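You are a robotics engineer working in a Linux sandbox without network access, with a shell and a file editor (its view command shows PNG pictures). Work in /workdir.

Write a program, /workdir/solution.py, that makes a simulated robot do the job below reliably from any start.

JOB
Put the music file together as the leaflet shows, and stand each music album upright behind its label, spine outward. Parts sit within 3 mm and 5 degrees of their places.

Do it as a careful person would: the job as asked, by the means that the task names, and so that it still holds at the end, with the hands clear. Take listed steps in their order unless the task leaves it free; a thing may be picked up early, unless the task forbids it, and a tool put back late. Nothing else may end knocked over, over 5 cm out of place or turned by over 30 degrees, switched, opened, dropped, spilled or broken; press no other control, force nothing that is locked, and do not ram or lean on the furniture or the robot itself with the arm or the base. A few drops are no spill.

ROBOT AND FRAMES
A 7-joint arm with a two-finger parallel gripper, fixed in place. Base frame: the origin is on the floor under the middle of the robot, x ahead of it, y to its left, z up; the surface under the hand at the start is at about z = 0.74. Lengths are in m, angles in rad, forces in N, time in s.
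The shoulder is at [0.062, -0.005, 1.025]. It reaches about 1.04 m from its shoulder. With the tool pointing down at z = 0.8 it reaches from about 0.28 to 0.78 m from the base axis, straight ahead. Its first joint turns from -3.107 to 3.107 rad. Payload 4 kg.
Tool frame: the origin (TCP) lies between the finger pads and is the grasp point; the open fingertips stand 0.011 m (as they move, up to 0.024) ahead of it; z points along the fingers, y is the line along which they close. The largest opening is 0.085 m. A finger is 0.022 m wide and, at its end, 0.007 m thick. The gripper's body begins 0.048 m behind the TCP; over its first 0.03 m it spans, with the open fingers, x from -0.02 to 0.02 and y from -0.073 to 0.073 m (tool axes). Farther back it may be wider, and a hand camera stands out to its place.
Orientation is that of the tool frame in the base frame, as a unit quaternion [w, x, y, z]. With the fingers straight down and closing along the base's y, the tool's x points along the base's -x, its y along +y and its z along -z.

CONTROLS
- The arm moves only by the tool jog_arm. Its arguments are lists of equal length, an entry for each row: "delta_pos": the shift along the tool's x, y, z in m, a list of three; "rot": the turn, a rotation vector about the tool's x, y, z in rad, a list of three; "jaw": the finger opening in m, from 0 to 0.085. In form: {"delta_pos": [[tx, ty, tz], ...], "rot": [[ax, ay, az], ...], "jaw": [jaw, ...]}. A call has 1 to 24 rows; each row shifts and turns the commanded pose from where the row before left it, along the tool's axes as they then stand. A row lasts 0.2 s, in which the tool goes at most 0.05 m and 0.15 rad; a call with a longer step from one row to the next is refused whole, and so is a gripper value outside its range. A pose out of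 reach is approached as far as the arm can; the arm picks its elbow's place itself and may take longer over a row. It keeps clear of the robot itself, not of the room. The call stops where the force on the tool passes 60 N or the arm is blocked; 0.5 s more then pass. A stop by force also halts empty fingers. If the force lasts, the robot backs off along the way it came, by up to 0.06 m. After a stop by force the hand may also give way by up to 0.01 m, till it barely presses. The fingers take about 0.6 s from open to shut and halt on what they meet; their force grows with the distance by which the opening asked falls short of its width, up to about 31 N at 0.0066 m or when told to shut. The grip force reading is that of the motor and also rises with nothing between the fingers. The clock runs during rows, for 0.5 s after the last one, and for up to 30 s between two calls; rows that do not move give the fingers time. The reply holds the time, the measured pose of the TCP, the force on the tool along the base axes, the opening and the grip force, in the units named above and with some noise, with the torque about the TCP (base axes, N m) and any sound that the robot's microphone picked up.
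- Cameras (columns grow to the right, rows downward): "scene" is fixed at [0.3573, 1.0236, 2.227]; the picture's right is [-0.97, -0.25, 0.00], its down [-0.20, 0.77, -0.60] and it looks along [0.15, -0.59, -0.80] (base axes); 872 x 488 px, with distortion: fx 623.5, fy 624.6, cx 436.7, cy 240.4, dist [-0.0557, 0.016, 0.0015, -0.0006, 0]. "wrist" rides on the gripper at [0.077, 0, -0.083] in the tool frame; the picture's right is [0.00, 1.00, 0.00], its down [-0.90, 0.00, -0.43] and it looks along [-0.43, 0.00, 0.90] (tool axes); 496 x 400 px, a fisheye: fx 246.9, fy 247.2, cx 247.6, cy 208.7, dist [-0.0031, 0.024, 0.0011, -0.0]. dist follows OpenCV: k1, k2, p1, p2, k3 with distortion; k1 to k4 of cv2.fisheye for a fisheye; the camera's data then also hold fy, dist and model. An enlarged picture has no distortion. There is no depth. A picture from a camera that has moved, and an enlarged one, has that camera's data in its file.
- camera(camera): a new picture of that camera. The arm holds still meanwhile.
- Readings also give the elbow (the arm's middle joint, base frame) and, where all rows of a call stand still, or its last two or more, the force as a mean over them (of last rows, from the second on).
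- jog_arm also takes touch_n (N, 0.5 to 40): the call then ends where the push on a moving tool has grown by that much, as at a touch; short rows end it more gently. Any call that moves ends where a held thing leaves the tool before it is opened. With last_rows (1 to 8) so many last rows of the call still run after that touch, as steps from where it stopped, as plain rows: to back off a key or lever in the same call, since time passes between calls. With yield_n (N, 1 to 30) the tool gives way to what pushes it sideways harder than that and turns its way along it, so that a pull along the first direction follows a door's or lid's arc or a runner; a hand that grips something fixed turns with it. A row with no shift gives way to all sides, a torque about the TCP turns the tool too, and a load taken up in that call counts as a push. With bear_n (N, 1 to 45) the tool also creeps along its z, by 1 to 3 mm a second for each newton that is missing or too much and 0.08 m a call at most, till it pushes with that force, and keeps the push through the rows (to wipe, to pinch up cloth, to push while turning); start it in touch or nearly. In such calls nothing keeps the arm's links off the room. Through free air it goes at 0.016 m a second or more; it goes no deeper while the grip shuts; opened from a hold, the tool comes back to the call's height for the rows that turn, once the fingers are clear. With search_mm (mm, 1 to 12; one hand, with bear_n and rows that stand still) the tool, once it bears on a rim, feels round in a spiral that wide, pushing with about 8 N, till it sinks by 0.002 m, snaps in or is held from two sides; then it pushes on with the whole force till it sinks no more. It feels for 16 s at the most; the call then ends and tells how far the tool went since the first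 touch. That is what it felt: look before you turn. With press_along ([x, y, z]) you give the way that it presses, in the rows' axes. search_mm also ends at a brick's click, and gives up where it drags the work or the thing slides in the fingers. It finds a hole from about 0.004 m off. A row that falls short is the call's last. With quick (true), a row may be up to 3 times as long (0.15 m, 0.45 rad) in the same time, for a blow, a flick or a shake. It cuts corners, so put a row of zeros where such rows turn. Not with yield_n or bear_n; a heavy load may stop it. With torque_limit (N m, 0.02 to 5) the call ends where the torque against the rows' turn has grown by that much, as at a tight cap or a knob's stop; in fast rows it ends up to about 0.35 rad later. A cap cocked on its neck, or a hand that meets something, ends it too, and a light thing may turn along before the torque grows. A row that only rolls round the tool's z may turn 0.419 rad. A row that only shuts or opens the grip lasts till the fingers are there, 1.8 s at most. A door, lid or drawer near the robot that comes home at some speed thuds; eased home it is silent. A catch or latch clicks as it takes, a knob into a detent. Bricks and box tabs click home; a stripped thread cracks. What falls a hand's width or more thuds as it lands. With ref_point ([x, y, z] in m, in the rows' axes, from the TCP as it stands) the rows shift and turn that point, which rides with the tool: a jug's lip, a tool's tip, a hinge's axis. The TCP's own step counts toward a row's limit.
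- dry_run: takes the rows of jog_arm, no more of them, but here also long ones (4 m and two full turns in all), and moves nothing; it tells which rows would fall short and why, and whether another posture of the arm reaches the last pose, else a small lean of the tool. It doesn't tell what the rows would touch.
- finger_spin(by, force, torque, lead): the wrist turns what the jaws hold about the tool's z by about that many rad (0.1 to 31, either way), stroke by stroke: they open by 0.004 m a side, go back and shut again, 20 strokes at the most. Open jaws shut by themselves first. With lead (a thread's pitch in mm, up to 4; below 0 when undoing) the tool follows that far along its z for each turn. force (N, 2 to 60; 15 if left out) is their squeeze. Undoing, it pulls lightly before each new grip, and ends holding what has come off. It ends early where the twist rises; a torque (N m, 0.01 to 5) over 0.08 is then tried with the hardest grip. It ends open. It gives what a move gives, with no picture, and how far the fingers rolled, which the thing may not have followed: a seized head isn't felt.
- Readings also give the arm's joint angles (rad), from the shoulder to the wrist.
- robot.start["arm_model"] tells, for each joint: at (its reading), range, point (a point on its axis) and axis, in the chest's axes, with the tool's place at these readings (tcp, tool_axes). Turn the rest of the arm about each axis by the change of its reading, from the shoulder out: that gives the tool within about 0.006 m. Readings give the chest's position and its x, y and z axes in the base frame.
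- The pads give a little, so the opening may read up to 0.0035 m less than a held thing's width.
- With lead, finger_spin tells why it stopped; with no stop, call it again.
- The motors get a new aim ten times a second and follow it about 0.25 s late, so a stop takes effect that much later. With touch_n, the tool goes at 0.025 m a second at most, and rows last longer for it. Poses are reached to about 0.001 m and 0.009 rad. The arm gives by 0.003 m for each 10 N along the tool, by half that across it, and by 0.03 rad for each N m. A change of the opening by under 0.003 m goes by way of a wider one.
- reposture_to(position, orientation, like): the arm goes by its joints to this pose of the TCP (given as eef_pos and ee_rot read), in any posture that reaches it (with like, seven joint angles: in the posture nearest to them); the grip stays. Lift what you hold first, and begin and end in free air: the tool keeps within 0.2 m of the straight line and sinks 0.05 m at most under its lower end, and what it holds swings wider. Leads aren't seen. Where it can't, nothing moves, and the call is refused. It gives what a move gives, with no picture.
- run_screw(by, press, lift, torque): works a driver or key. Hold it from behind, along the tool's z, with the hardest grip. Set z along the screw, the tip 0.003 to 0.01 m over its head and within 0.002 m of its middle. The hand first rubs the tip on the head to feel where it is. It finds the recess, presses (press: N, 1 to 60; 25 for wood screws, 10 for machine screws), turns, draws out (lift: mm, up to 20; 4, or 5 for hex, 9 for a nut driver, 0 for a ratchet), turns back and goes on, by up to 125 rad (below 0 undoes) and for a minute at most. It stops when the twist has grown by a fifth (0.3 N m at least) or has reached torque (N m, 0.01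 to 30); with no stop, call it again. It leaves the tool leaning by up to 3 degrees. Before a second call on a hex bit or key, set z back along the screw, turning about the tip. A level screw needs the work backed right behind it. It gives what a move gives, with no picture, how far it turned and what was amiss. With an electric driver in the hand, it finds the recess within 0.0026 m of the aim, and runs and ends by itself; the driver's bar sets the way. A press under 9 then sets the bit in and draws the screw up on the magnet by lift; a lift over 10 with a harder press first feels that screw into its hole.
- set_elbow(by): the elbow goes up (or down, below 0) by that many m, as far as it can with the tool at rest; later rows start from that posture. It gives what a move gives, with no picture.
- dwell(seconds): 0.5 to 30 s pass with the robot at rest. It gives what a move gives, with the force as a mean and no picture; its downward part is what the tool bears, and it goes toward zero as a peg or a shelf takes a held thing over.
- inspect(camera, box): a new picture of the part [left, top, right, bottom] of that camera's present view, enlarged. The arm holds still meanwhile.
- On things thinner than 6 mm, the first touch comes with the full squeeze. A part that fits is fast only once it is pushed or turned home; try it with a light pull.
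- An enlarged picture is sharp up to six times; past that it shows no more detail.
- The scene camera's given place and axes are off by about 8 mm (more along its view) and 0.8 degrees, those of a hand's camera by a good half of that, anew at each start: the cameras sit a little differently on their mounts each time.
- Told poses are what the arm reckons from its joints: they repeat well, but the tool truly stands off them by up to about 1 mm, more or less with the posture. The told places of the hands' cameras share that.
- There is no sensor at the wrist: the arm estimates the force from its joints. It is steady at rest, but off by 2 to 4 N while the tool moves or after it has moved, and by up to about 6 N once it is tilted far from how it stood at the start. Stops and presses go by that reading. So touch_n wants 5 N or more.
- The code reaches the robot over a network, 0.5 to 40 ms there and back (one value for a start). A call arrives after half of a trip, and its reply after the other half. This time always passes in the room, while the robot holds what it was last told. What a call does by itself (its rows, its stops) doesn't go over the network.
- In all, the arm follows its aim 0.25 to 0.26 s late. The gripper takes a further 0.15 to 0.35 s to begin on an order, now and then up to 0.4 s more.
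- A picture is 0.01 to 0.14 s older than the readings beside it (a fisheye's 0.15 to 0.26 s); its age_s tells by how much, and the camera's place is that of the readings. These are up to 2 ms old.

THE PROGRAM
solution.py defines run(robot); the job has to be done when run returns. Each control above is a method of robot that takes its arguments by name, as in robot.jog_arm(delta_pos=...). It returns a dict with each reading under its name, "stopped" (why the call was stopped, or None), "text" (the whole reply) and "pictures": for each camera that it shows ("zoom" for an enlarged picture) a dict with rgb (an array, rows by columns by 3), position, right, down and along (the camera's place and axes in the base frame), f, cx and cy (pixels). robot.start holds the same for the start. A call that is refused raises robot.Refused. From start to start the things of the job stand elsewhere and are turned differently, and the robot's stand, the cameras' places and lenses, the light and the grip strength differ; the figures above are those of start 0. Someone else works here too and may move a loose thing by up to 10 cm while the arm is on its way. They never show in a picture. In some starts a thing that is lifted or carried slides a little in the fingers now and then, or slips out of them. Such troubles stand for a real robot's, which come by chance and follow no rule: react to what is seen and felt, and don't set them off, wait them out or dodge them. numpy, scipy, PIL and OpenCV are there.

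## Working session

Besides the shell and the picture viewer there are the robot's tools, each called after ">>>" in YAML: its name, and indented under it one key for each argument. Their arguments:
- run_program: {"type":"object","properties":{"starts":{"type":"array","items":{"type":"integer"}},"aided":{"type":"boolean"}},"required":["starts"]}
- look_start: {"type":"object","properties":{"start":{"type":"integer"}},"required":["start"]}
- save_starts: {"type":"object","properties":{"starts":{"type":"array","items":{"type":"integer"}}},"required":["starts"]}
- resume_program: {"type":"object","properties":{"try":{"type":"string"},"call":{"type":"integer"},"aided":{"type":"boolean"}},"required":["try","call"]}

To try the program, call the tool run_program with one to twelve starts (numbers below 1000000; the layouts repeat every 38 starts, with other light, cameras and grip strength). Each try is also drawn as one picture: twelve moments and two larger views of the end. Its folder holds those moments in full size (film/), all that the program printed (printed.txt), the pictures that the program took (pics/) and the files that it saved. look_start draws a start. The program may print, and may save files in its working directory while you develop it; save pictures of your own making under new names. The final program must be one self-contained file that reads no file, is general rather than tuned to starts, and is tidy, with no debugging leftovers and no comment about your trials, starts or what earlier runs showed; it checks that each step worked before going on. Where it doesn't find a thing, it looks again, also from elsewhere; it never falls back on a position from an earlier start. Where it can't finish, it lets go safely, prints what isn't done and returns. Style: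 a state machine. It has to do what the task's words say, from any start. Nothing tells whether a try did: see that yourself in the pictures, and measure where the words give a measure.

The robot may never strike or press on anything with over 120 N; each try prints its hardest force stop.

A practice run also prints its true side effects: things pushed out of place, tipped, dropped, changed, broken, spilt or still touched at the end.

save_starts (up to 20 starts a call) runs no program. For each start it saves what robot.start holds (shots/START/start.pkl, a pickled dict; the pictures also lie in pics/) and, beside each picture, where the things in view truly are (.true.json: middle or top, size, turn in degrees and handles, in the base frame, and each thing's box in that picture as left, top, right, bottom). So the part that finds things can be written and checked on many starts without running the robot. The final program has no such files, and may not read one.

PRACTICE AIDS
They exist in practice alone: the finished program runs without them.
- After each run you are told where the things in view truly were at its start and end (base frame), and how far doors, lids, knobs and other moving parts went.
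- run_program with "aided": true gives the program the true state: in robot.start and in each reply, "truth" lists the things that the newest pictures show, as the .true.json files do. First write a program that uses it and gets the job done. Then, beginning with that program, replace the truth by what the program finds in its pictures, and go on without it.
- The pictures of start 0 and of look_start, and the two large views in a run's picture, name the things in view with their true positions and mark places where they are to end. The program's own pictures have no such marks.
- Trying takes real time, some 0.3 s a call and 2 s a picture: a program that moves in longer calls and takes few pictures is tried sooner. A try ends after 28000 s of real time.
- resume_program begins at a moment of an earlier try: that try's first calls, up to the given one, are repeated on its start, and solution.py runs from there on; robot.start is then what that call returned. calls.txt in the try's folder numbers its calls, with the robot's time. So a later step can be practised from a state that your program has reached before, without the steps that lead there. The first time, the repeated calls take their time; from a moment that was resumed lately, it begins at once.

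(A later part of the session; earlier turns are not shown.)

>>> run_program:
  starts: [1,2,3,4,5,7,9,14,19,31]
  aided: true

```text
start 1: the program ran to its end; ended at 387 s after 333 calls; force stops 0; side effects: none; picture: runs/014_start1/film.png
truly, at the start (base frame, m): mirror panel middle [0.635, 0.288, 0.833], turned 0.0 degrees; file divider middle [0.635, 0.248, 0.815], turned -90.0 degrees; file divider middle [0.635, 0.208, 0.815], turned -90.0 degrees; file divider middle [0.635, 0.168, 0.815], turned -90.0 degrees; file divider middle [0.635, 0.128, 0.815], turned -90.0 degrees; file label middle [0.47, 0.162, 0.784], turned -90.0 degrees; music album middle [0.605, -0.315, 0.827], turned -90.0 degrees; file label middle [0.47, 0.306, 0.784], turned -90.0 degrees; music album middle [0.605, -0.407, 0.827], turned -90.0 degrees; file label middle [0.47, 0.114, 0.784], turned -90.0 degrees; music album middle [0.605, -0.269, 0.827], turned -90.0 degrees; file label middle [0.47, 0.258, 0.784], turned -90.0 degrees; music album middle [0.605, -0.361, 0.827], turned -90.0 degrees; file label middle [0.47, 0.21, 0.784], turned -90.0 degrees; music album middle [0.605, -0.223, 0.827], turned -90.0 degrees; book block middle [0.605, -0.315, 0.772], turned -90.0 degrees
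truly, at the end (base frame, m): mirror panel middle [0.707, -0.05, 0.839], turned -90.0 degrees; file divider middle [0.627, -0.002, 0.821], turned -90.0 degrees; file divider middle [0.626, -0.035, 0.821], turned -90.0 degrees; file divider middle [0.627, -0.066, 0.821], turned -90.0 degrees; file divider middle [0.627, -0.099, 0.821], turned -90.0 degrees; file label middle [0.539, 0.013, 0.826], turned -90.0 degrees; music album middle [0.605, -0.315, 0.827], turned -90.0 degrees; file label middle [0.471, 0.306, 0.784], turned -90.0 degrees; music album middle [0.605, -0.407, 0.827], turned -90.0 degrees; file label middle [0.54, -0.05, 0.826], turned -90.0 degrees; music album middle [0.605, -0.269, 0.827], turned -90.0 degrees; file label middle [0.471, 0.258, 0.784], turned -90.0 degrees; music album middle [0.605, -0.361, 0.827], turned -90.0 degrees; file label middle [0.521, -0.064, 0.776], turned -90.0 degrees; music album middle [0.605, -0.223, 0.827], turned -90.0 degrees; music file middle [0.624, -0.05, 0.818], turned -90.0 degrees
7 repo [ 0.2  0.3 -0.1  0.   0.   0. ] [-0.091, 0.188, -0.11, 1.475, 0.021, 1.478, -0.019] None
17.2 grip mirror panel 0.004 25.8
   panel A True 130.0:0.1/0.2
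   side [-1.75 -0.12 -1.76] (array([ 83.,  -6., 217.]), -90.0, 4)
   panel B True 121.0:0.8/-0.7
   panel down True 18.0:-1.2/-1.2
   panel seat False 9.5:6.3/3.3
PANEL (array([83.,  0., 92.]), -90.0, 0)
85.4 grip file divider 0.004 25.4
   div A True 77.0:-0.5/0.0
   div B True 52.0:0.8/0.4
   div down True 18.0:0.6/0.3
   div seat False 8.0:7.9/4.4
DIV (array([  2., -49.,  74.]), -90.0, 0)
140.1 grip file divider 0.004 25.4
   div A True 77.0:1.9/0.0
   div B True 52.0:-0.1/-0.1
   div down True 18.0:0.4/0.3
   div seat False 9.5:5.7/2.8
DIV (array([  3., -16.,  74.]), -90.0, 0)
193.5 grip file divider 0.004 25.1
   div A True 77.0:-0.3/0.2
   div B True 52.0:-0.6/0.3
   div down True 18.0:1.1/0.0
   div seat False 8.0:5.7/3.1
DIV (array([ 2., 16., 74.]), -90.0, 0)
248.8 grip file divider 0.004 25.8
   div A True 77.0:-0.5/-0.3
   div B True 52.0:-1.2/0.5
   div down True 18.0:0.1/-0.2
   div seat False 6.5:7.5/4.3
DIV (array([ 2., 48., 74.]), -90.0, 0)
306.1 grip file label 0.0028 23.7
   label True 72.0:0.5/0.1
   label seat False 42.5:6.5/3.4
LABEL (array([-84.,   0.,  79.]), -90.0, 0)
345.4 grip file label 0.0028 23.8
   SLID 348.3 [-0.06 -0.35  3.  ] -90.0 0 w 0.0028
   label True 72.0:1.4/-0.4
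   label seat False 44.0:8.0/5.1
LABEL (array([-85.,  63.,  79.]), -90.0, 0)
382.7 grip file label 0.0028 24.2
   SLID 387.2 [ 50.96   4.7  124.22] -90.0 23 w 0.0
   TEXT 387.2 ['heard: thud']
STOP carry stopped in row 10: the held thing left the tool; the commanded pose is now the measured one
387 carry [ 515. -114.  940.] err [ 1.6  -0.8   1.3  -0.08  0.08  0.16] F [-0.7 -0.8  0.4] w 0.0 j [-0.39  0.49 -0.21  1.58  0.11  1.09  1.72] r 0.517
gave up

start 2: the program ran to its end; ended at 201 s after 169 calls; force stops 0; side effects: none; picture: runs/014_start2/film.png
truly, at the start (base frame, m): mirror panel middle [0.585, 0.388, 0.833], turned 0.0 degrees; file divider middle [0.585, 0.348, 0.815], turned -90.0 degrees; file divider middle [0.585, 0.308, 0.815], turned -90.0 degrees; file divider middle [0.585, 0.268, 0.815], turned -90.0 degrees; file divider middle [0.585, 0.228, 0.815], turned -90.0 degrees; file label middle [0.42, 0.262, 0.784], turned -90.0 degrees; music album middle [0.555, -0.215, 0.827], turned -90.0 degrees; file label middle [0.42, 0.406, 0.784], turned -90.0 degrees; music album middle [0.555, -0.307, 0.827], turned -90.0 degrees; file label middle [0.42, 0.214, 0.784], turned -90.0 degrees; music album middle [0.555, -0.169, 0.827], turned -90.0 degrees; file label middle [0.42, 0.358, 0.784], turned -90.0 degrees; music album middle [0.555, -0.261, 0.827], turned -90.0 degrees; file label middle [0.42, 0.31, 0.784], turned -90.0 degrees; music album middle [0.555, -0.123, 0.827], turned -90.0 degrees; music file middle [0.574, 0.05, 0.818], turned -90.0 degrees
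truly, at the end (base frame, m): mirror panel middle [0.657, 0.05, 0.839], turned 90.0 degrees; file divider middle [0.585, 0.348, 0.815], turned -90.0 degrees; file divider middle [0.583, 0.308, 0.815], turned -90.0 degrees; file divider middle [0.575, 0.035, 0.821], turned -90.0 degrees; file divider middle [0.576, 0.002, 0.821], turned -90.0 degrees; file label middle [0.42, 0.262, 0.784], turned -90.0 degrees; music album middle [0.555, -0.215, 0.827], turned -90.0 degrees; file label middle [0.42, 0.406, 0.784], turned -90.0 degrees; music album middle [0.555, -0.307, 0.827], turned -90.0 degrees; file label middle [0.42, 0.214, 0.784], turned -90.0 degrees; music album middle [0.555, -0.169, 0.827], turned -90.0 degrees; file label middle [0.42, 0.358, 0.784], turned -90.0 degrees; music album middle [0.555, -0.261, 0.827], turned -90.0 degrees; file label middle [0.42, 0.31, 0.784], turned -90.0 degrees; music album middle [0.555, -0.123, 0.827], turned -90.0 degrees; panel block middle [0.585, 0.309, 0.762], turned -90.0 degrees
8 repo [ 0.3  -0.1  -0.3  -0.11  0.11  0.23] [-0.11, 0.192, -0.136, 1.473, 0.028, 1.48, -0.023] None
16.3 grip mirror panel 0.0039 24.0
   panel A True 130.0:0.7/-0.4
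   side [ 1.81 -1.95 -1.55] (array([ 83.,   6., 217.]), 90.0, 4)
   panel B True 121.0:2.2/0.5
   panel down True 18.0:0.4/-0.1
   panel seat False 9.5:5.6/3.1
PANEL (array([83.,  0., 92.]), 90.0, 0)
83.3 grip file divider 0.0039 23.3
   div A True 77.0:-1.1/0.7
   div B True 52.0:-0.3/0.2
   div down True 18.0:-0.8/0.9
   div seat False 8.0:5.6/3.5
DIV (array([  2., -48.,  74.]), -90.0, 0)
139.1 grip file divider 0.0039 23.8
   div A True 87.5:0.3/-0.2 86.0:0.6/0.5 84.5:0.8/0.0 83.0:0.9/0.1 81.5:1.9/0.3 80.0:2.4/0.4 78.5:2.6/-0.2 S1.5 78.5:0.6/-0.1 77.0:0.7/-0.1
   div B True 52.0:0.2/0.5
   div down True 18.0:-1.3/0.1
   div seat False 8.0:8.3/4.2
DIV (array([  1., -15.,  74.]), -90.0, 0)
199.3 grip file divider 0.0039 23.5
   SLID 201.3 [-9.88 -0.47 35.03] -90.0 2 w 0.0
STOP lift stopped in row 3: the held thing left the tool; the commanded pose is now the measured one
201 lift [584. 308. 907.] err [ 0.1  -0.7   0.3   0.04 -0.15 -0.23] F [3.2 0.9 0.2] w 0.0 j [ 0.57  0.65 -0.1   1.48  0.39  0.77 -0.89] r 0.549
gave up

start 3: the program ran to its end; ended at 845 s after 692 calls; force stops 0; side effects: score purple is still touched; score red is still touched; picture: runs/014_start3/film.png
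truly, at the start (base frame, m): mirror panel middle [0.585, 0.438, 0.833], turned 0.0 degrees; file divider middle [0.585, 0.398, 0.815], turned -90.0 degrees; file divider middle [0.585, 0.358, 0.815], turned -90.0 degrees; file divider middle [0.585, 0.318, 0.815], turned -90.0 degrees; file divider middle [0.585, 0.278, 0.815], turned -90.0 degrees; file label middle [0.42, 0.312, 0.784], turned -90.0 degrees; music album middle [0.555, -0.165, 0.827], turned -90.0 degrees; file label middle [0.42, 0.456, 0.784], turned -90.0 degrees; music album middle [0.555, -0.257, 0.827], turned -90.0 degrees; file label middle [0.42, 0.264, 0.784], turned -90.0 degrees; music album middle [0.555, -0.119, 0.827], turned -90.0 degrees; file label middle [0.42, 0.408, 0.784], turned -90.0 degrees; music album middle [0.555, -0.211, 0.827], turned -90.0 degrees; file label middle [0.42, 0.36, 0.784], turned -90.0 degrees; music album middle [0.555, -0.073, 0.827], turned -90.0 degrees; book block middle [0.555, -0.165, 0.772], turned -90.0 degrees
truly, at the end (base frame, m): mirror panel middle [0.658, 0.103, 0.839], turned 91.0 degrees; file divider middle [0.577, 0.149, 0.821], turned -89.0 degrees; file divider middle [0.577, 0.118, 0.821], turned -89.0 degrees; file divider middle [0.578, 0.086, 0.821], turned -89.0 degrees; file divider middle [0.578, 0.053, 0.821], turned -89.0 degrees; file label middle [0.489, 0.164, 0.826], turned -89.0 degrees; music album middle [0.575, 0.166, 0.864], turned -89.0 degrees; file label middle [0.489, 0.131, 0.826], turned -89.0 degrees; music album middle [0.575, 0.136, 0.864], turned -88.0 degrees; file label middle [0.49, 0.099, 0.826], turned -89.0 degrees; music album middle [0.576, 0.104, 0.9], turned -89.0 degrees; file label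 middle [0.49, 0.067, 0.826], turned -89.0 degrees; music album middle [0.578, 0.076, 0.864], turned -89.0 degrees; file label middle [0.491, 0.035, 0.826], turned -89.0 degrees; music album middle [0.555, -0.073, 0.827], turned -90.0 degrees; music file middle [0.575, 0.101, 0.818], turned -89.0 degrees
-85.12, -63.52,  79.  ]), -89.0, 0)
426.9 grip file label 0.0029 33.3
   label True 72.0:1.0/-0.3
   label seat False 42.0:6.7/2.6
LABEL (array([-85.58, -32.51,  79.  ]), -89.0, 0)
465.7 grip file label 0.0029 33.7
   label True 72.0:1.2/0.2
   label seat False 42.0:5.4/3.0
LABEL (array([-85.46,  31.5 ,  79.  ]), -89.0, 0)
504 repo [-0.1   0.2   0.1  -0.11 -0.11  0.  ] [-0.363, 0.246, 0.007, 1.304, 0.0, 1.59, 0.372] None
510.4 grip music album 0.0139 39.0
   SLID 521.5 [-1.43  2.17 -0.3 ] 90.0 90 w 0.0139
   slot True 38.0:-0.5/0.0
   slot seat False -1.0:4.0/1.8
SET [0.556, -0.256, 0.827] 90.0 90 [ 555. -257.  753.]
547.3 grip music album 0.0139 38.5
   album True 18.0:0.5/-0.5
   album seat False 11.0:8.1/3.3
ALBUM (array([  0.59,  33.99, 117.  ]), -89.0, 0)
593 repo [ 0.2  -0.1   0.1  -0.11  0.23  0.11] [-0.363, 0.251, 0.007, 1.295, 0.002, 1.597, 0.372] None
598.4 grip music album 0.0139 38.8
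   SLID 618.0 [-1.73  1.93  0.5 ] 90.0 90 w 0.0139
   slot True 38.0:0.3/0.1
   slot seat False -2.5:5.0/2.8
SET [0.556, -0.256, 0.827] 90.0 90 [ 555. -257.  753.]
639.1 grip music album 0.0139 39.5
   album True 18.0:0.4/-0.9
   album seat False 12.5:3.2/0.9
ALBUM (array([  1.48, -30.03, 117.  ]), -89.0, 0)
682 repo [ 0.7   0.2  -0.3   0.11  0.    0.  ] [-0.368, 0.25, 0.003, 1.299, -0.003, 1.593, 0.372] None
687.7 grip music album 0.0139 39.4
   slot True 38.0:1.3/0.4
   slot seat False -2.5:5.6/2.6
SET [0.557, -0.256, 0.827] 90.0 90 [ 555. -257.  753.]
726.7 grip music album 0.0139 38.5
   MOVED 740.2 music album [0.577, 0.071, 0.864] -> [0.578, 0.076, 0.864] -89.0 6
   SLID 751.0 [-1.58 -1.99 -0.1 ] -89.0 0 w 0.0139
   album True 18.0:0.5/-0.1
   album seat False 12.5:3.3/1.8
   MOVED 765.3 music album [0.575, 0.166, 0.864] -> [0.575, 0.164, 0.864] -89.0 1
   MOVED 766.5 music album [0.575, 0.134, 0.864] -> [0.575, 0.136, 0.864] -88.0 0
   MOVED 766.5 music album [0.575, 0.164, 0.864] -> [0.575, 0.167, 0.864] -89.0 0
ALBUM (array([  1.15,  65.99, 117.  ]), -89.0, 0)
772 repo [-0.2   0.1  -0.6   0.    0.11  0.11] [-0.38, 0.25, -0.014, 1.302, 0.005, 1.592, 0.368] None
777.9 grip music album 0.0139 39.0
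   SLID 787.5 [-1.13  2.37 -0.1 ] 90.0 90 w 0.0139
   slot True 38.0:-0.6/0.1
   slot seat False -2.5:4.8/2.6
SET [0.556, -0.257, 0.827] 90.0 90 [ 555. -257.  753.]
817.0 grip music album 0.0139 38.5
   album False 135.0:-1.6/-0.4 125.0:-0.7/0.1 115.0:-1.0/0.5 105.0:-1.4/0.2 95.0:-1.1/-0.1 85.0:0.1/0.3 75.0:-0.5/0.1 65.0:-0.4/0.1 55.0:-1.4/-0.2 45.0:9.1/4.3
gave up

start 4: the program ran to its end; ended at 52 s after 43 calls; force stops 0; side effects: file mirror is still touched; picture: runs/014_start4/film.png
truly, at the start (base frame, m): mirror panel middle [0.685, 0.288, 0.833], turned 0.0 degrees; file divider middle [0.685, 0.249, 0.815], turned -90.0 degrees; file divider middle [0.685, 0.209, 0.815], turned -90.0 degrees; file divider middle [0.685, 0.169, 0.815], turned -90.0 degrees; file divider middle [0.685, 0.129, 0.815], turned -90.0 degrees; file label middle [0.52, 0.162, 0.784], turned -90.0 degrees; music album middle [0.655, -0.315, 0.827], turned -90.0 degrees; file label middle [0.52, 0.306, 0.784], turned -90.0 degrees; music album middle [0.655, -0.407, 0.827], turned -90.0 degrees; file label middle [0.52, 0.114, 0.784], turned -90.0 degrees; music album middle [0.655, -0.269, 0.827], turned -90.0 degrees; file label middle [0.52, 0.258, 0.784], turned -90.0 degrees; music album middle [0.655, -0.361, 0.827], turned -90.0 degrees; file label middle [0.52, 0.21, 0.784], turned -90.0 degrees; music album middle [0.655, -0.223, 0.827], turned -90.0 degrees; music file middle [0.674, -0.05, 0.818], turned -90.0 degrees
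truly, at the end (base frame, m): mirror panel middle [0.755, -0.082, 0.932], turned -92.0 degrees; file divider middle [0.685, 0.248, 0.815], turned -90.0 degrees; file divider middle [0.685, 0.208, 0.815], turned -90.0 degrees; file divider middle [0.685, 0.168, 0.815], turned -90.0 degrees; file divider middle [0.685, 0.128, 0.815], turned -90.0 degrees; file label middle [0.52, 0.162, 0.784], turned -90.0 degrees; music album middle [0.655, -0.315, 0.827], turned -90.0 degrees; file label middle [0.52, 0.306, 0.784], turned -90.0 degrees; music album middle [0.655, -0.407, 0.827], turned -90.0 degrees; file label middle [0.52, 0.114, 0.784], turned -90.0 degrees; music album middle [0.655, -0.269, 0.827], turned -90.0 degrees; file label middle [0.52, 0.258, 0.784], turned -90.0 degrees; music album middle [0.655, -0.361, 0.827], turned -90.0 degrees; file label middle [0.52, 0.21, 0.784], turned -90.0 degrees; music album middle [0.655, -0.223, 0.827], turned -90.0 degrees; music file middle [0.675, -0.064, 0.829], turned -91.0 degrees
8 repo [ 0.2  -0.4   0.3  -0.11 -0.   -0.11] [-0.047, 0.187, -0.054, 1.477, 0.012, 1.48, -0.009] None
16.6 grip mirror panel 0.004 24.7
   SLID 17.8 [-5.19 -0.24 32.89] 0.0 1 w 0.004
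   SLID 25.1 [19.04  1.58 -0.37] -91.0 13 w 0.004
   MOVED 27.7 music file [0.674, -0.05, 0.818] -> [0.674, -0.055, 0.822] -90.0 4
   SLID 27.7 [ 4.94  0.31 -1.73] -92.0 17 w 0.004
   MOVED 30.0 music file [0.674, -0.055, 0.823] -> [0.674, -0.057, 0.824] -90.0 5
   MOVED 32.2 music file [0.674, -0.057, 0.825] -> [0.674, -0.059, 0.826] -90.0 7
   SLID 32.2 [ 4.04 -0.42 -0.96] -92.0 21 w 0.004
   panel A True 130.0:-1.8/-1.6
   side [-1.28  2.87  2.74] (array([ 77., -21., 198.]), -92.0, 24)
   MOVED 39.1 music file [0.675, -0.061, 0.827] -> [0.675, -0.058, 0.825] -90.0 6
   SLID 40.2 [ 2.04 -1.1  -1.8 ] -92.0 25 w 0.004
   SLID 43.6 [ 2.49  0.89 -1.17] -92.0 28 w 0.004
   SLID 48.1 [ 2.89 -0.64 -1.63] -92.0 31 w 0.004
   panel B True 121.0:0.4/-1.2
   MOVED 49.6 music file [0.675, -0.065, 0.83] -> [0.675, -0.063, 0.829] -91.0 9
   SLID 52.2 [ 2.36  0.59 -1.27] -92.0 36 w 0.004
52  [752. -42. 984.] err [-0.64  5.6  10.7  -0.05 -0.83  0.19] F [-1.27  4.85 10.96] w 0.004 j [ 0.11  1.06  0.35  0.31 -0.05  1.72 -1.53] r 0.726
gave up

start 5: the program ran to its end; ended at 29 s after 23 calls; force stops 0; side effects: file mirror is still touched; picture: runs/014_start5/film.png
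truly, at the start (base frame, m): mirror panel middle [0.585, 0.238, 0.833], turned 0.0 degrees; file divider middle [0.585, 0.199, 0.815], turned -90.0 degrees; file divider middle [0.585, 0.159, 0.815], turned -90.0 degrees; file divider middle [0.585, 0.119, 0.815], turned -90.0 degrees; file divider middle [0.585, 0.079, 0.815], turned -90.0 degrees; file label middle [0.42, 0.112, 0.784], turned -90.0 degrees; music album middle [0.555, -0.365, 0.827], turned -90.0 degrees; file label middle [0.42, 0.256, 0.784], turned -90.0 degrees; music album middle [0.555, -0.457, 0.827], turned -90.0 degrees; file label middle [0.42, 0.064, 0.784], turned -90.0 degrees; music album middle [0.555, -0.319, 0.827], turned -90.0 degrees; file label middle [0.42, 0.208, 0.784], turned -90.0 degrees; music album middle [0.555, -0.411, 0.827], turned -90.0 degrees; file label middle [0.42, 0.16, 0.784], turned -90.0 degrees; music album middle [0.555, -0.273, 0.827], turned -90.0 degrees; book block middle [0.555, -0.365, 0.772], turned -90.0 degrees
truly, at the end (base frame, m): mirror panel middle [0.656, -0.103, 0.955], turned -89.0 degrees; file divider middle [0.585, 0.199, 0.815], turned -90.0 degrees; file divider middle [0.585, 0.159, 0.815], turned -90.0 degrees; file divider middle [0.585, 0.119, 0.815], turned -90.0 degrees; file divider middle [0.585, 0.079, 0.815], turned -90.0 degrees; file label middle [0.42, 0.112, 0.784], turned -90.0 degrees; music album middle [0.555, -0.365, 0.827], turned -90.0 degrees; file label middle [0.42, 0.256, 0.784], turned -90.0 degrees; music album middle [0.555, -0.457, 0.827], turned -90.0 degrees; file label middle [0.42, 0.064, 0.784], turned -90.0 degrees; music album middle [0.555, -0.319, 0.827], turned -90.0 degrees; file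 label middle [0.42, 0.208, 0.784], turned -90.0 degrees; music album middle [0.555, -0.411, 0.827], turned -90.0 degrees; music album middle [0.555, -0.273, 0.827], turned -90.0 degrees; music file middle [0.574, -0.098, 0.82], turned -90.0 degrees; music project board middle [0.535, -0.1, 0.743], turned -90.0 degrees
7 repo [-0.1  -0.2   0.4  -0.23  0.11 -0.23] [-0.082, 0.188, -0.101, 1.473, 0.023, 1.482, -0.023] None
   MOVED 17.6 mirror panel [0.585, 0.238, 0.833] -> [0.585, 0.24, 0.833] 0.0 0
17.6 grip mirror panel 0.004 32.8
   SLID 18.9 [-3.83  0.8  24.24] 0.0 0 w 0.004
   SLID 24.3 [-1.86 -0.9   3.62] -90.0 1 w 0.004
   SLID 28.9 [-3.79  1.35 -1.77] -89.0 10 w 0.004
   MOVED 28.9 music file [0.574, -0.1, 0.818] -> [0.574, -0.098, 0.82] -90.0 2
29  [ 657. -103. 1024.] err [-0.6  -2.62  8.22  0.42  0.03  0.32] F [-0.86 -3.03 10.63] w 0.004 j [ 0.02  0.74  0.3   0.83 -0.04  1.56 -1.36] r 0.670
gave up

start 7: the program ran to its end; ended at 965 s after 774 calls; force stops 0; side effects: none; picture: runs/014_start7/film.png
truly, at the start (base frame, m): mirror panel middle [0.685, 0.388, 0.833], turned 0.0 degrees; file divider middle [0.685, 0.348, 0.815], turned -90.0 degrees; file divider middle [0.685, 0.308, 0.815], turned -90.0 degrees; file divider middle [0.685, 0.268, 0.815], turned -90.0 degrees; file divider middle [0.685, 0.228, 0.815], turned -90.0 degrees; file label middle [0.52, 0.262, 0.784], turned -90.0 degrees; music album middle [0.655, -0.215, 0.827], turned -90.0 degrees; file label middle [0.52, 0.406, 0.784], turned -90.0 degrees; music album middle [0.655, -0.307, 0.827], turned -90.0 degrees; file label middle [0.52, 0.214, 0.784], turned -90.0 degrees; music album middle [0.655, -0.169, 0.827], turned -90.0 degrees; file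 label middle [0.52, 0.358, 0.784], turned -90.0 degrees; music album middle [0.655, -0.261, 0.827], turned -90.0 degrees; file label middle [0.52, 0.31, 0.784], turned -90.0 degrees; music album middle [0.655, -0.123, 0.827], turned -90.0 degrees; book block middle [0.655, -0.215, 0.772], turned -90.0 degrees
truly, at the end (base frame, m): mirror panel middle [0.757, 0.05, 0.839], turned 90.0 degrees; file divider middle [0.676, 0.098, 0.821], turned -90.0 degrees; file divider middle [0.676, 0.066, 0.821], turned -90.0 degrees; file divider middle [0.676, 0.034, 0.821], turned -90.0 degrees; file divider middle [0.676, 0.002, 0.821], turned -90.0 degrees; file label middle [0.589, 0.114, 0.826], turned -90.0 degrees; music album middle [0.675, 0.114, 0.864], turned -90.0 degrees; file label middle [0.589, 0.082, 0.826], turned -90.0 degrees; music album middle [0.676, 0.083, 0.864], turned -89.0 degrees; file label middle [0.589, 0.05, 0.826], turned -90.0 degrees; music album middle [0.675, 0.05, 0.864], turned -90.0 degrees; file label middle [0.589, 0.018, 0.826], turned -90.0 degrees; music album middle [0.677, 0.024, 0.864], turned -89.0 degrees; file label middle [0.59, -0.014, 0.826], turned -90.0 degrees; music album middle [0.675, -0.013, 0.864], turned -90.0 degrees; music file middle [0.674, 0.05, 0.818], turned -90.0 degrees
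6
   slot True 38.0:0.2/-1.4
   slot seat False -2.5:5.8/2.9
SET [0.656, -0.169, 0.827] 90.0 90 [ 655. -169.  753.]
644.4 grip music album 0.014 44.7
   album True 18.0:-0.7/0.1
   album seat False 11.0:3.0/1.5
   MOVED 685.6 music album [0.675, 0.049, 0.864] -> [0.675, 0.051, 0.864] -90.0 0
ALBUM (array([  2.,  32., 117.]), -90.0, 0)
689 repo [ 0.5   0.   -0.1  -0.11 -0.23  0.11] [-0.347, 0.246, 0.03, 1.304, -0.007, 1.588, 0.379] None
695.9 grip music album 0.014 44.8
   slot True 38.0:0.9/0.5
   slot seat False -1.0:3.3/1.3
SET [0.657, -0.17, 0.827] 90.0 90 [ 655. -169.  753.]
735.2 grip music album 0.014 44.8
   album True 18.0:-0.2/0.0
   album seat False 11.0:6.8/1.8
ALBUM (array([  2., -32., 117.]), -90.0, 0)
781 repo [-0.3   0.   -0.   -0.23 -0.11 -0.23] [-0.328, 0.244, 0.056, 1.306, -0.012, 1.588, 0.379] None
786.8 grip music album 0.014 44.7
   slot True 38.0:-1.3/0.6
   slot seat False -2.5:5.5/2.6
SET [0.656, -0.168, 0.827] 90.0 90 [ 655. -169.  753.]
826.6 grip music album 0.014 44.5
   MOVED 840.2 music album [0.676, 0.018, 0.864] -> [0.677, 0.015, 0.864] -89.0 0
   album True 18.0:-1.8/0.5
   album seat False 11.0:3.6/1.8
ALBUM (array([  1.,  64., 117.]), -90.0, 0)
872 repo [-0.5  -0.4   0.5  -0.11 -0.23  0.  ] [-0.353, 0.244, 0.026, 1.304, -0.005, 1.588, 0.379] None
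877.4 grip music album 0.014 44.7
   slot True 47.5:1.4/-0.4 46.0:2.7/-0.1 S1.5 46.0:2.0/-1.2 44.5:1.0/-1.0 43.0:1.3/-0.7 41.5:2.7/-1.4 S1.5 41.5:2.3/-1.2 40.0:1.5/-1.1 38.5:-0.1/-1.1 38.0:-0.5/-0.5
   slot seat False -1.0:3.0/2.0
SET [0.656, -0.169, 0.827] 90.0 90 [ 655. -169.  753.]
923.7 grip music album 0.014 45.1
   album True 18.0:-1.3/0.3
   album seat False 9.5:4.9/3.3
   MOVED 963.2 music album [0.677, 0.016, 0.864] -> [0.677, 0.024, 0.864] -89.0 4
ALBUM (array([  1., -63., 117.]), -90.0, 0)
book block [ -19. -265.   25.] -90.0 0
file divider [ 2. 48. 74.] -90.0 0
file divider [ 2. 16. 74.] -90.0 0
file divider [  2. -16.  74.] -90.0 1
file divider [  2. -48.  74.] -90.0 0
music album [  1.  64. 117.] -90.0 0
music album [  2.  33. 117.] -89.0 0
music album [  1.   0. 117.] -90.0 0
music album [  3. -26. 117.] -89.0 4
music album [  1. -63. 117.] -90.0 0
file label [-85.  64.  79.] -90.0 0
file label [-85.  32.  79.] -90.0 0
file label [-85.   0.  79.] -90.0 0
file label [-85. -32.  79.] -90.0 0
file label [-84. -64.  79.] -90.0 0
mirror panel [83.  0. 92.] 90.0 0
music file [ 0.  0. 71.] -90.0 0
panel block [ 11. 259.  15.] -90.0 0
label strip [-155.  260.   10.] 0.0 0

start 9: the program ran to its end; ended at 659 s after 540 calls; force stops 0; side effects: score yellow is still touched; picture: runs/014_start9/film.png
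truly, at the start (base frame, m): mirror panel middle [0.535, 0.288, 0.833], turned 0.0 degrees; file divider middle [0.535, 0.249, 0.815], turned -90.0 degrees; file divider middle [0.535, 0.209, 0.815], turned -90.0 degrees; file divider middle [0.535, 0.169, 0.815], turned -90.0 degrees; file divider middle [0.535, 0.129, 0.815], turned -90.0 degrees; file label middle [0.37, 0.162, 0.784], turned -90.0 degrees; music album middle [0.505, -0.315, 0.827], turned -90.0 degrees; file label middle [0.37, 0.306, 0.784], turned -90.0 degrees; music album middle [0.505, -0.407, 0.827], turned -90.0 degrees; file label middle [0.37, 0.114, 0.784], turned -90.0 degrees; music album middle [0.505, -0.269, 0.827], turned -90.0 degrees; file label middle [0.37, 0.258, 0.784], turned -90.0 degrees; music album middle [0.505, -0.361, 0.827], turned -90.0 degrees; file label middle [0.37, 0.21, 0.784], turned -90.0 degrees; music album middle [0.505, -0.223, 0.827], turned -90.0 degrees; music file middle [0.524, -0.05, 0.818], turned -90.0 degrees
truly, at the end (base frame, m): mirror panel middle [0.607, -0.042, 0.844], turned -90.0 degrees; file divider middle [0.525, 0.005, 0.823], turned -90.0 degrees; file divider middle [0.525, -0.059, 0.828], turned -90.0 degrees; file divider middle [0.525, -0.092, 0.831], turned -90.0 degrees; music album middle [0.505, -0.315, 0.827], turned -90.0 degrees; file label middle [0.44, -0.011, 0.829], turned -90.0 degrees; music album middle [0.521, -0.048, 0.982], turned -91.0 degrees; file label middle [0.44, -0.043, 0.832], turned -90.0 degrees; music album middle [0.505, -0.269, 0.827], turned -90.0 degrees; file label middle [0.439, -0.074, 0.834], turned -90.0 degrees; music album middle [0.487, -0.051, 0.922], turned -91.0 degrees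; file label middle [0.44, -0.107, 0.837], turned -90.0 degrees; music album middle [0.505, -0.223, 0.827], turned -90.0 degrees; music file middle [0.525, -0.044, 0.823], turned -90.0 degrees; music project board middle [0.485, -0.05, 0.743], turned -90.0 degrees; panel block middle [0.535, 0.208, 0.762], turned -90.0 degrees
451, -0.114, 0.845] -> [0.44, -0.115, 0.826] -90.0 1
   MOVED 591.3 file label [0.451, 0.014, 0.845] -> [0.439, 0.014, 0.826] -90.0 2
   MOVED 591.3 file label [0.451, -0.083, 0.845] -> [0.439, -0.083, 0.826] -90.0 3
   MOVED 591.3 music album [0.52, -0.082, 0.931] -> [0.488, -0.082, 0.915] -90.0 64
   MOVED 591.3 mirror panel [0.619, -0.05, 0.838] -> [0.608, -0.05, 0.839] -90.0 0
ALBUM (array([-37., -32., 168.]), -90.0, 64)
595 repo [-0.3  -0.5   0.7  -0.11  0.    0.  ] [-0.377, 0.248, -0.01, 1.299, 0.003, 1.593, 0.367] None
601.4 grip music album 0.0139 24.9
   slot True 38.0:-1.9/0.1
   slot seat False -2.5:6.5/2.3
SET [0.505, -0.361, 0.827] 90.0 90 [ 505. -361.  753.]
640.8 grip music album 0.0139 25.0
   SLID 643.3 [ 5.51  0.8  -0.62] 90.0 87 w 0.0139
   SLID 645.5 [ 2.46 -0.51  0.04] 90.0 31 w 0.0139
   MOVED 653.7 music album [0.488, -0.082, 0.915] -> [0.488, -0.066, 0.916] -91.0 65
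   SLID 653.7 [-14.01  15.93   1.52] -90.0 13 w 0.02
   MOVED 654.6 file divider [0.525, -0.002, 0.822] -> [0.525, 0.003, 0.823] -90.0 4
   MOVED 654.6 file divider [0.525, -0.035, 0.822] -> [0.525, -0.029, 0.825] -90.0 4
   MOVED 654.6 file divider [0.525, -0.066, 0.822] -> [0.525, -0.061, 0.827] -90.0 5
   MOVED 654.6 file divider [0.526, -0.099, 0.822] -> [0.526, -0.094, 0.829] -90.0 3
   MOVED 654.6 music file [0.525, -0.05, 0.818] -> [0.525, -0.046, 0.822] -90.0 4
   MOVED 654.6 file label [0.44, 0.014, 0.826] -> [0.44, 0.019, 0.826] -90.0 4
   MOVED 654.6 file label [0.44, -0.018, 0.826] -> [0.44, -0.013, 0.828] -90.0 4
   MOVED 654.6 file label [0.44, -0.051, 0.826] -> [0.44, -0.046, 0.83] -90.0 4
   MOVED 654.6 file label [0.439, -0.082, 0.826] -> [0.439, -0.077, 0.832] -90.0 6
   MOVED 654.6 file label [0.441, -0.114, 0.826] -> [0.441, -0.109, 0.834] -90.0 4
   SLID 654.6 [-0.31  5.55 -0.86] -91.0 16 w 0.0215
   MOVED 654.6 music album [0.488, -0.066, 0.916] -> [0.488, -0.055, 0.921] -91.0 66
   MOVED 654.6 mirror panel [0.608, -0.049, 0.839] -> [0.608, -0.044, 0.843] -90.0 4
   MOVED 657.2 file label [0.439, -0.077, 0.832] -> [0.439, -0.076, 0.834] -90.0 7
   MOVED 657.2 file label [0.441, -0.109, 0.834] -> [0.44, -0.108, 0.836] -90.0 4
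   MOVED 657.2 music album [0.487, -0.055, 0.921] -> [0.487, -0.053, 0.922] -91.0 66
   MOVED 658.3 music album [0.487, -0.053, 0.922] -> [0.487, -0.051, 0.922] -91.0 66
659  [ 460.  -14. 1071.] err [ 0.17 -5.9   7.27 -2.22 -1.11 -0.58] F [-4.84 -6.89 10.14] w 0.0223 j [-0.65 -0.2  -0.48  2.1  -0.25  0.6   0.31] r 0.372
gave up

start 14: the program ran to its end; ended at 537 s after 456 calls; force stops 0; side effects: score blue is still touched; picture: runs/014_start14/film.png
truly, at the start (base frame, m): mirror panel middle [0.685, 0.238, 0.833], turned 0.0 degrees; file divider middle [0.685, 0.198, 0.815], turned -90.0 degrees; file divider middle [0.685, 0.158, 0.815], turned -90.0 degrees; file divider middle [0.685, 0.118, 0.815], turned -90.0 degrees; file divider middle [0.685, 0.078, 0.815], turned -90.0 degrees; file label middle [0.52, 0.112, 0.784], turned -90.0 degrees; music album middle [0.655, -0.365, 0.827], turned -90.0 degrees; file label middle [0.52, 0.256, 0.784], turned -90.0 degrees; music album middle [0.655, -0.457, 0.827], turned -90.0 degrees; file label middle [0.52, 0.064, 0.784], turned -90.0 degrees; music album middle [0.655, -0.319, 0.827], turned -90.0 degrees; file label middle [0.52, 0.208, 0.784], turned -90.0 degrees; music album middle [0.655, -0.411, 0.827], turned -90.0 degrees; file label middle [0.52, 0.16, 0.784], turned -90.0 degrees; music album middle [0.655, -0.273, 0.827], turned -90.0 degrees; music file middle [0.674, -0.1, 0.818], turned -90.0 degrees
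truly, at the end (base frame, m): mirror panel middle [0.757, -0.1, 0.839], turned -90.0 degrees; file divider middle [0.676, -0.052, 0.821], turned -90.0 degrees; file divider middle [0.675, -0.084, 0.821], turned -90.0 degrees; file divider middle [0.676, -0.117, 0.821], turned -90.0 degrees; file divider middle [0.675, -0.148, 0.821], turned -90.0 degrees; file label middle [0.589, -0.036, 0.826], turned -90.0 degrees; music album middle [0.655, -0.365, 0.827], turned -90.0 degrees; file label middle [0.589, -0.068, 0.826], turned -90.0 degrees; music album middle [0.655, -0.457, 0.827], turned -90.0 degrees; file label middle [0.589, -0.1, 0.826], turned -90.0 degrees; music album middle [0.655, -0.319, 0.827], turned -90.0 degrees; file label middle [0.589, -0.132, 0.826], turned -90.0 degrees; music album middle [0.655, -0.411, 0.827], turned -90.0 degrees; file label middle [0.589, -0.164, 0.826], turned -90.0 degrees; music album middle [0.655, -0.273, 0.827], turned 90.0 degrees; book block middle [0.655, -0.365, 0.772], turned -90.0 degrees
8 repo [-0.5  -0.    0.2   0.    0.23 -0.  ] [-0.07, 0.188, -0.082, 1.475, 0.016, 1.482, -0.014] None
17.3 grip mirror panel 0.004 39.9
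   panel A True 130.0:0.2/-0.6
   side [ 0.26 -1.61 -2.36] (array([ 77.,  -6., 218.]), -90.0, 6)
   panel B True 121.0:1.0/-0.2
   panel down True 18.0:-0.7/0.6
   panel seat False 8.0:7.1/4.2
PANEL (array([83.,  0., 92.]), -90.0, 0)
87.6 grip file divider 0.004 40.5
   div A True 77.0:-1.6/0.4
   SLID 108.2 [-3.45  0.92  7.36] -90.0 1 w 0.004
   div B True 52.0:0.2/0.1
   div down True 18.0:3.9/1.3
   div seat False 12.5:5.7/4.4
DIV (array([  1., -48.,  74.]), -90.0, 0)
140.3 grip file divider 0.004 40.8
   div A True 77.0:1.4/0.4
   div B True 52.0:-0.8/0.2
   div down True 18.0:0.5/-0.2
   div seat False 8.0:6.0/3.0
DIV (array([  2., -17.,  74.]), -90.0, 0)
195.5 grip file divider 0.004 40.3
   div A True 77.0:-0.7/0.6
   div B True 52.0:0.1/0.5
   div down True 18.0:-0.1/-0.3
   div seat False 8.0:5.4/2.5
DIV (array([ 1., 16., 74.]), -90.0, 0)
254.6 grip file divider 0.004 40.0
   div A True 77.0:0.3/0.2
   div B True 52.0:0.2/-0.1
   div down True 18.0:0.6/-0.4
   div seat False 6.0:6.3/4.2
DIV (array([ 2., 48., 74.]), -90.0, 0)
313.1 grip file label 0.0029 38.7
   label True 72.0:-0.1/-0.4
   label seat False 42.0:6.0/4.1
LABEL (array([-85.,   0.,  79.]), -90.0, 0)
351.3 grip file label 0.0029 38.6
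   label True 72.0:-0.4/-0.7
   label seat False 42.5:5.2/3.3
LABEL (array([-85.,  64.,  79.]), -90.0, 0)
388.7 grip file label 0.0029 38.8
   label True 72.0:0.1/0.4
   label seat False 42.5:7.2/4.2
LABEL (array([-85., -64.,  79.]), -90.0, 0)
427.8 grip file label 0.0029 38.9
   label True 72.0:0.2/-0.6
   label seat False 42.5:6.0/3.6
LABEL (array([-85., -32.,  79.]), -90.0, 0)
465.6 grip file label 0.0029 37.8
   label True 72.0:-0.4/0.2
   label seat False 42.5:6.5/3.6
LABEL (array([-85.,  32.,  79.]), -90.0, 0)
505 repo [ 0.    0.1  -0.1   0.   -0.23  0.11] [-0.34, 0.244, 0.044, 1.306, -0.012, 1.588, 0.384] None
511.1 grip music album 0.014 43.6
   SLID 518.8 [ 0.69 -1.06  6.7 ] 128.0 90 w 0.014
   SLID 520.3 [-0.32 -0.44  3.7 ] 90.0 90 w 0.014
   SLID 523.7 [-0.57  0.5   6.29] 90.0 90 w 0.014
   slot True 38.0:-0.2/0.6
537  [ 655. -273.  898.] err [-0.4   0.2  11.6  -0.    0.   -0.23] F [-3.08 -0.88 12.87] w 0.014 j [-0.25  0.98  0.54  0.78 -0.45  1.46 -2.52] r 0.676
gave up

start 19: the program ran to its end; ended at 619 s after 508 calls; force stops 0; side effects: none; picture: runs/014_start19/film.png
truly, at the start (base frame, m): mirror panel middle [0.535, 0.388, 0.833], turned 0.0 degrees; file divider middle [0.535, 0.348, 0.815], turned -90.0 degrees; file divider middle [0.535, 0.308, 0.815], turned -90.0 degrees; file divider middle [0.535, 0.268, 0.815], turned -90.0 degrees; file divider middle [0.535, 0.228, 0.815], turned -90.0 degrees; file label middle [0.37, 0.262, 0.784], turned -90.0 degrees; music album middle [0.505, -0.215, 0.827], turned -90.0 degrees; file label middle [0.37, 0.406, 0.784], turned -90.0 degrees; music album middle [0.505, -0.307, 0.827], turned -90.0 degrees; file label middle [0.37, 0.214, 0.784], turned -90.0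 degrees; music album middle [0.505, -0.169, 0.827], turned -90.0 degrees; file label middle [0.37, 0.358, 0.784], turned -90.0 degrees; music album middle [0.505, -0.261, 0.827], turned -90.0 degrees; file label middle [0.37, 0.31, 0.784], turned -90.0 degrees; music album middle [0.505, -0.123, 0.827], turned -90.0 degrees; label strip middle [0.37, 0.31, 0.757], turned 0.0 degrees
truly, at the end (base frame, m): mirror panel middle [0.608, 0.05, 0.839], turned 90.0 degrees; file divider middle [0.526, 0.099, 0.821], turned -90.0 degrees; file divider middle [0.526, 0.067, 0.821], turned -90.0 degrees; file divider middle [0.526, 0.035, 0.821], turned -90.0 degrees; file divider middle [0.526, 0.003, 0.821], turned -90.0 degrees; music album middle [0.505, -0.215, 0.827], turned -90.0 degrees; file label middle [0.44, 0.083, 0.826], turned -90.0 degrees; music album middle [0.491, 0.075, 0.915], turned -87.0 degrees; file label middle [0.44, 0.051, 0.826], turned -90.0 degrees; music album middle [0.505, -0.169, 0.827], turned -90.0 degrees; file label middle [0.44, 0.02, 0.826], turned -90.0 degrees; music album middle [0.506, -0.261, 0.827], turned -90.0 degrees; file label middle [0.44, -0.013, 0.826], turned -90.0 degrees; music album middle [0.505, -0.123, 0.827], turned -90.0 degrees; book block middle [0.505, -0.215, 0.772], turned -90.0 degrees; music file middle [0.526, 0.051, 0.818], turned -90.0 degrees
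abel [0.472, 0.083, 0.873] -> [0.452, 0.083, 0.845] -90.0 8
   MOVED 603.7 file label [0.472, 0.051, 0.873] -> [0.452, 0.051, 0.845] -90.0 7
   MOVED 603.7 file label [0.472, 0.019, 0.873] -> [0.452, 0.019, 0.845] -90.0 7
   MOVED 603.7 file label [0.473, 0.115, 0.873] -> [0.452, 0.115, 0.845] -90.0 7
   MOVED 603.7 file label [0.472, -0.013, 0.873] -> [0.451, -0.013, 0.845] -90.0 7
   MOVED 603.7 file divider [0.553, 0.099, 0.843] -> [0.536, 0.099, 0.83] -90.0 7
   MOVED 603.7 file divider [0.553, 0.067, 0.843] -> [0.536, 0.067, 0.83] -90.0 7
   MOVED 603.7 file divider [0.553, 0.035, 0.843] -> [0.535, 0.035, 0.83] -90.0 7
   MOVED 603.7 file divider [0.553, 0.003, 0.843] -> [0.535, 0.003, 0.83] -90.0 7
   MOVED 603.7 music file [0.551, 0.05, 0.84] -> [0.535, 0.051, 0.827] -90.0 7
   MOVED 603.7 mirror panel [0.636, 0.05, 0.836] -> [0.619, 0.05, 0.838] 90.0 7
   MOVED 603.7 music album [0.557, 0.083, 0.946] -> [0.522, 0.083, 0.932] -90.0 71
   MOVED 605.5 file label [0.451, -0.013, 0.845] -> [0.44, -0.013, 0.826] -90.0 2
   MOVED 605.5 file label [0.452, 0.115, 0.845] -> [0.44, 0.115, 0.826] -90.0 2
   MOVED 605.5 file label [0.452, 0.083, 0.845] -> [0.44, 0.083, 0.826] -90.0 3
   MOVED 605.5 file label [0.452, 0.051, 0.845] -> [0.44, 0.051, 0.826] -90.0 2
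   MOVED 605.5 file label [0.452, 0.019, 0.845] -> [0.44, 0.02, 0.826] -90.0 2
   MOVED 605.5 file divider [0.535, 0.035, 0.83] -> [0.526, 0.035, 0.821] -90.0 0
   MOVED 605.5 file divider [0.535, 0.003, 0.83] -> [0.526, 0.003, 0.821] -90.0 0
   MOVED 605.5 file divider [0.536, 0.099, 0.83] -> [0.526, 0.099, 0.821] -90.0 0
   MOVED 605.5 file divider [0.536, 0.067, 0.83] -> [0.526, 0.067, 0.821] -90.0 0
   MOVED 605.5 music file [0.535, 0.051, 0.827] -> [0.526, 0.051, 0.818] -90.0 0
   MOVED 605.5 mirror panel [0.619, 0.05, 0.838] -> [0.608, 0.05, 0.839] 90.0 0
   MOVED 605.5 music album [0.522, 0.083, 0.932] -> [0.491, 0.082, 0.915] -90.0 67
ALBUM (array([-35.,  31., 168.]), -90.0, 67)
   MOVED 609.4 music album [0.491, 0.082, 0.915] -> [0.491, 0.075, 0.915] -87.0 67
609 repo [ 0.4  -0.1   0.7  -0.11 -0.   -0.11] [-0.374, 0.25, -0.005, 1.299, 0.003, 1.593, 0.367] None
616.8 grip music album 0.0139 28.7
   SLID 619.1 [ 1.1   0.29 53.4 ] -90.0 90 w 0.0
STOP lift stopped in row 3: the held thing left the tool; the commanded pose is now the measured one
619 lift [ 505. -261.  948.] err [-0.1   0.1  -1.5  -0.11 -0.   -0.11] F [2.  0.2 0.2] w 0.0 j [-0.51  0.57  0.04  1.41 -0.02  1.17  0.55] r 0.562
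gave up

start 31: the program ran to its end; ended at 945 s after 769 calls; force stops 0; side effects: none; picture: runs/014_start31/film.png
truly, at the start (base frame, m): mirror panel middle [0.635, 0.438, 0.833], turned 0.0 degrees; file divider middle [0.635, 0.398, 0.815], turned -90.0 degrees; file divider middle [0.635, 0.358, 0.815], turned -90.0 degrees; file divider middle [0.635, 0.318, 0.815], turned -90.0 degrees; file divider middle [0.635, 0.278, 0.815], turned -90.0 degrees; file label middle [0.47, 0.312, 0.784], turned -90.0 degrees; music album middle [0.605, -0.165, 0.827], turned -90.0 degrees; file label middle [0.47, 0.456, 0.784], turned -90.0 degrees; music album middle [0.605, -0.257, 0.827], turned -90.0 degrees; file label middle [0.47, 0.264, 0.784], turned -90.0 degrees; music album middle [0.605, -0.119, 0.827], turned -90.0 degrees; file label middle [0.47, 0.408, 0.784], turned -90.0 degrees; music album middle [0.605, -0.211, 0.827], turned -90.0 degrees; file label middle [0.47, 0.36, 0.784], turned -90.0 degrees; music album middle [0.605, -0.073, 0.827], turned -90.0 degrees; label strip middle [0.47, 0.36, 0.757], turned 0.0 degrees
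truly, at the end (base frame, m): mirror panel middle [0.707, 0.1, 0.839], turned 90.0 degrees; file divider middle [0.625, 0.116, 0.821], turned -90.0 degrees; file divider middle [0.625, 0.052, 0.821], turned -90.0 degrees; file label middle [0.54, 0.164, 0.826], turned -90.0 degrees; music album middle [0.625, 0.163, 0.864], turned -90.0 degrees; file label middle [0.539, 0.132, 0.826], turned -90.0 degrees; music album middle [0.625, 0.131, 0.864], turned -90.0 degrees; file label middle [0.539, 0.1, 0.826], turned -90.0 degrees; music album middle [0.625, 0.099, 0.864], turned -90.0 degrees; file label middle [0.54, 0.068, 0.826], turned -90.0 degrees; music album middle [0.625, 0.066, 0.864], turned -90.0 degrees; file label middle [0.54, 0.036, 0.826], turned -90.0 degrees; music album middle [0.626, 0.035, 0.864], turned -90.0 degrees; music file middle [0.624, 0.1, 0.818], turned -90.0 degrees; music project board middle [0.585, 0.1, 0.743], turned -90.0 degrees; book block middle [0.605, -0.165, 0.772], turned -90.0 degrees
07, 1.302, 0.0, 1.59, 0.37] None
585.6 grip music album 0.014 37.5
   slot True 38.0:-0.1/0.6
   slot seat False -2.5:5.6/2.9
SET [0.605, -0.258, 0.827] 90.0 90 [ 605. -257.  753.]
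625.0 grip music album 0.014 38.1
   album True 18.0:-0.4/0.1
   album seat False 11.0:5.2/2.0
ALBUM (array([  1., -33., 117.]), -90.0, 0)
669 repo [ 0.    0.   -0.2   0.   -0.   -0.34] [-0.387, 0.25, -0.023, 1.3, 0.005, 1.592, 0.361] None
675.0 grip music album 0.014 37.6
   slot True 38.0:0.5/-0.5
   slot seat False -1.0:3.2/1.9
SET [0.605, -0.258, 0.827] 90.0 90 [ 605. -257.  753.]
714.6 grip music album 0.014 38.4
   album True 18.0:-1.2/0.0
   album seat False 9.5:6.4/3.8
ALBUM (array([  1.,  63., 117.]), -90.0, 0)
760 repo [ 0.3   0.3   0.7  -0.34 -0.   -0.23] [-0.374, 0.248, -0.01, 1.299, 0.007, 1.593, 0.361] None
768.0 grip music album 0.014 37.8
   slot True 38.0:-0.4/0.4
   slot seat False -2.5:3.6/2.5
SET [0.605, -0.258, 0.827] 90.0 90 [ 605. -257.  753.]
809.5 grip music album 0.014 37.9
   album True 18.0:-0.4/0.0
   album seat False 11.0:3.4/1.5
   MOVED 847.6 music album [0.625, 0.131, 0.864] -> [0.625, 0.133, 0.864] -90.0 1
   MOVED 847.6 music album [0.625, 0.067, 0.864] -> [0.625, 0.065, 0.864] -90.0 1
   MOVED 848.8 music album [0.625, 0.133, 0.864] -> [0.625, 0.131, 0.864] -90.0 0
   MOVED 848.8 music album [0.625, 0.065, 0.864] -> [0.625, 0.067, 0.864] -90.0 0
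ALBUM (array([  1.,  -1., 117.]), -90.0, 0)
852 repo [ 0.8  -0.5   0.4  -0.34 -0.11 -0.11] [-0.354, 0.248, 0.019, 1.3, 0.0, 1.59, 0.37] None
860.0 grip music album 0.014 37.7
   slot True 38.0:1.0/-0.2
   slot seat False -4.0:4.0/3.3
SET [0.605, -0.258, 0.827] 90.0 90 [ 605. -257.  753.]
902.0 grip music album 0.014 37.8
   album True 18.0:0.7/-0.1
   album seat False 9.5:4.5/3.0
ALBUM (array([  2., -65., 117.]), -90.0, 0)
mirror panel [83.  0. 92.] 90.0 0
label strip [-154.  260.   10.] 0.0 0
file label [-84.  64.  79.] -90.0 0
file label [-85.  32.  79.] -90.0 0
file label [-85.   0.  79.] -90.0 0
file label [-84. -32.  79.] -90.0 0
file label [-84. -64.  79.] -90.0 0
file divider [ 2. 48. 74.] -90.0 0
file divider [ 1. 16. 74.] -90.0 0
file divider [  1. -16.  74.] -90.0 0
file divider [  1. -48.  74.] -90.0 0
music album [  1.  63. 117.] -90.0 0
music album [  1.  31. 117.] -90.0 0
music album [  1.  -1. 117.] -90.0 0
music album [  1. -34. 117.] -90.0 0
music album [  2. -65. 117.] -90.0 0
music file [ 0.  0. 71.] -90.0 0
panel block [ 11. 259.  15.] -90.0 0
book block [ -19. -265.   25.] -90.0 0
```

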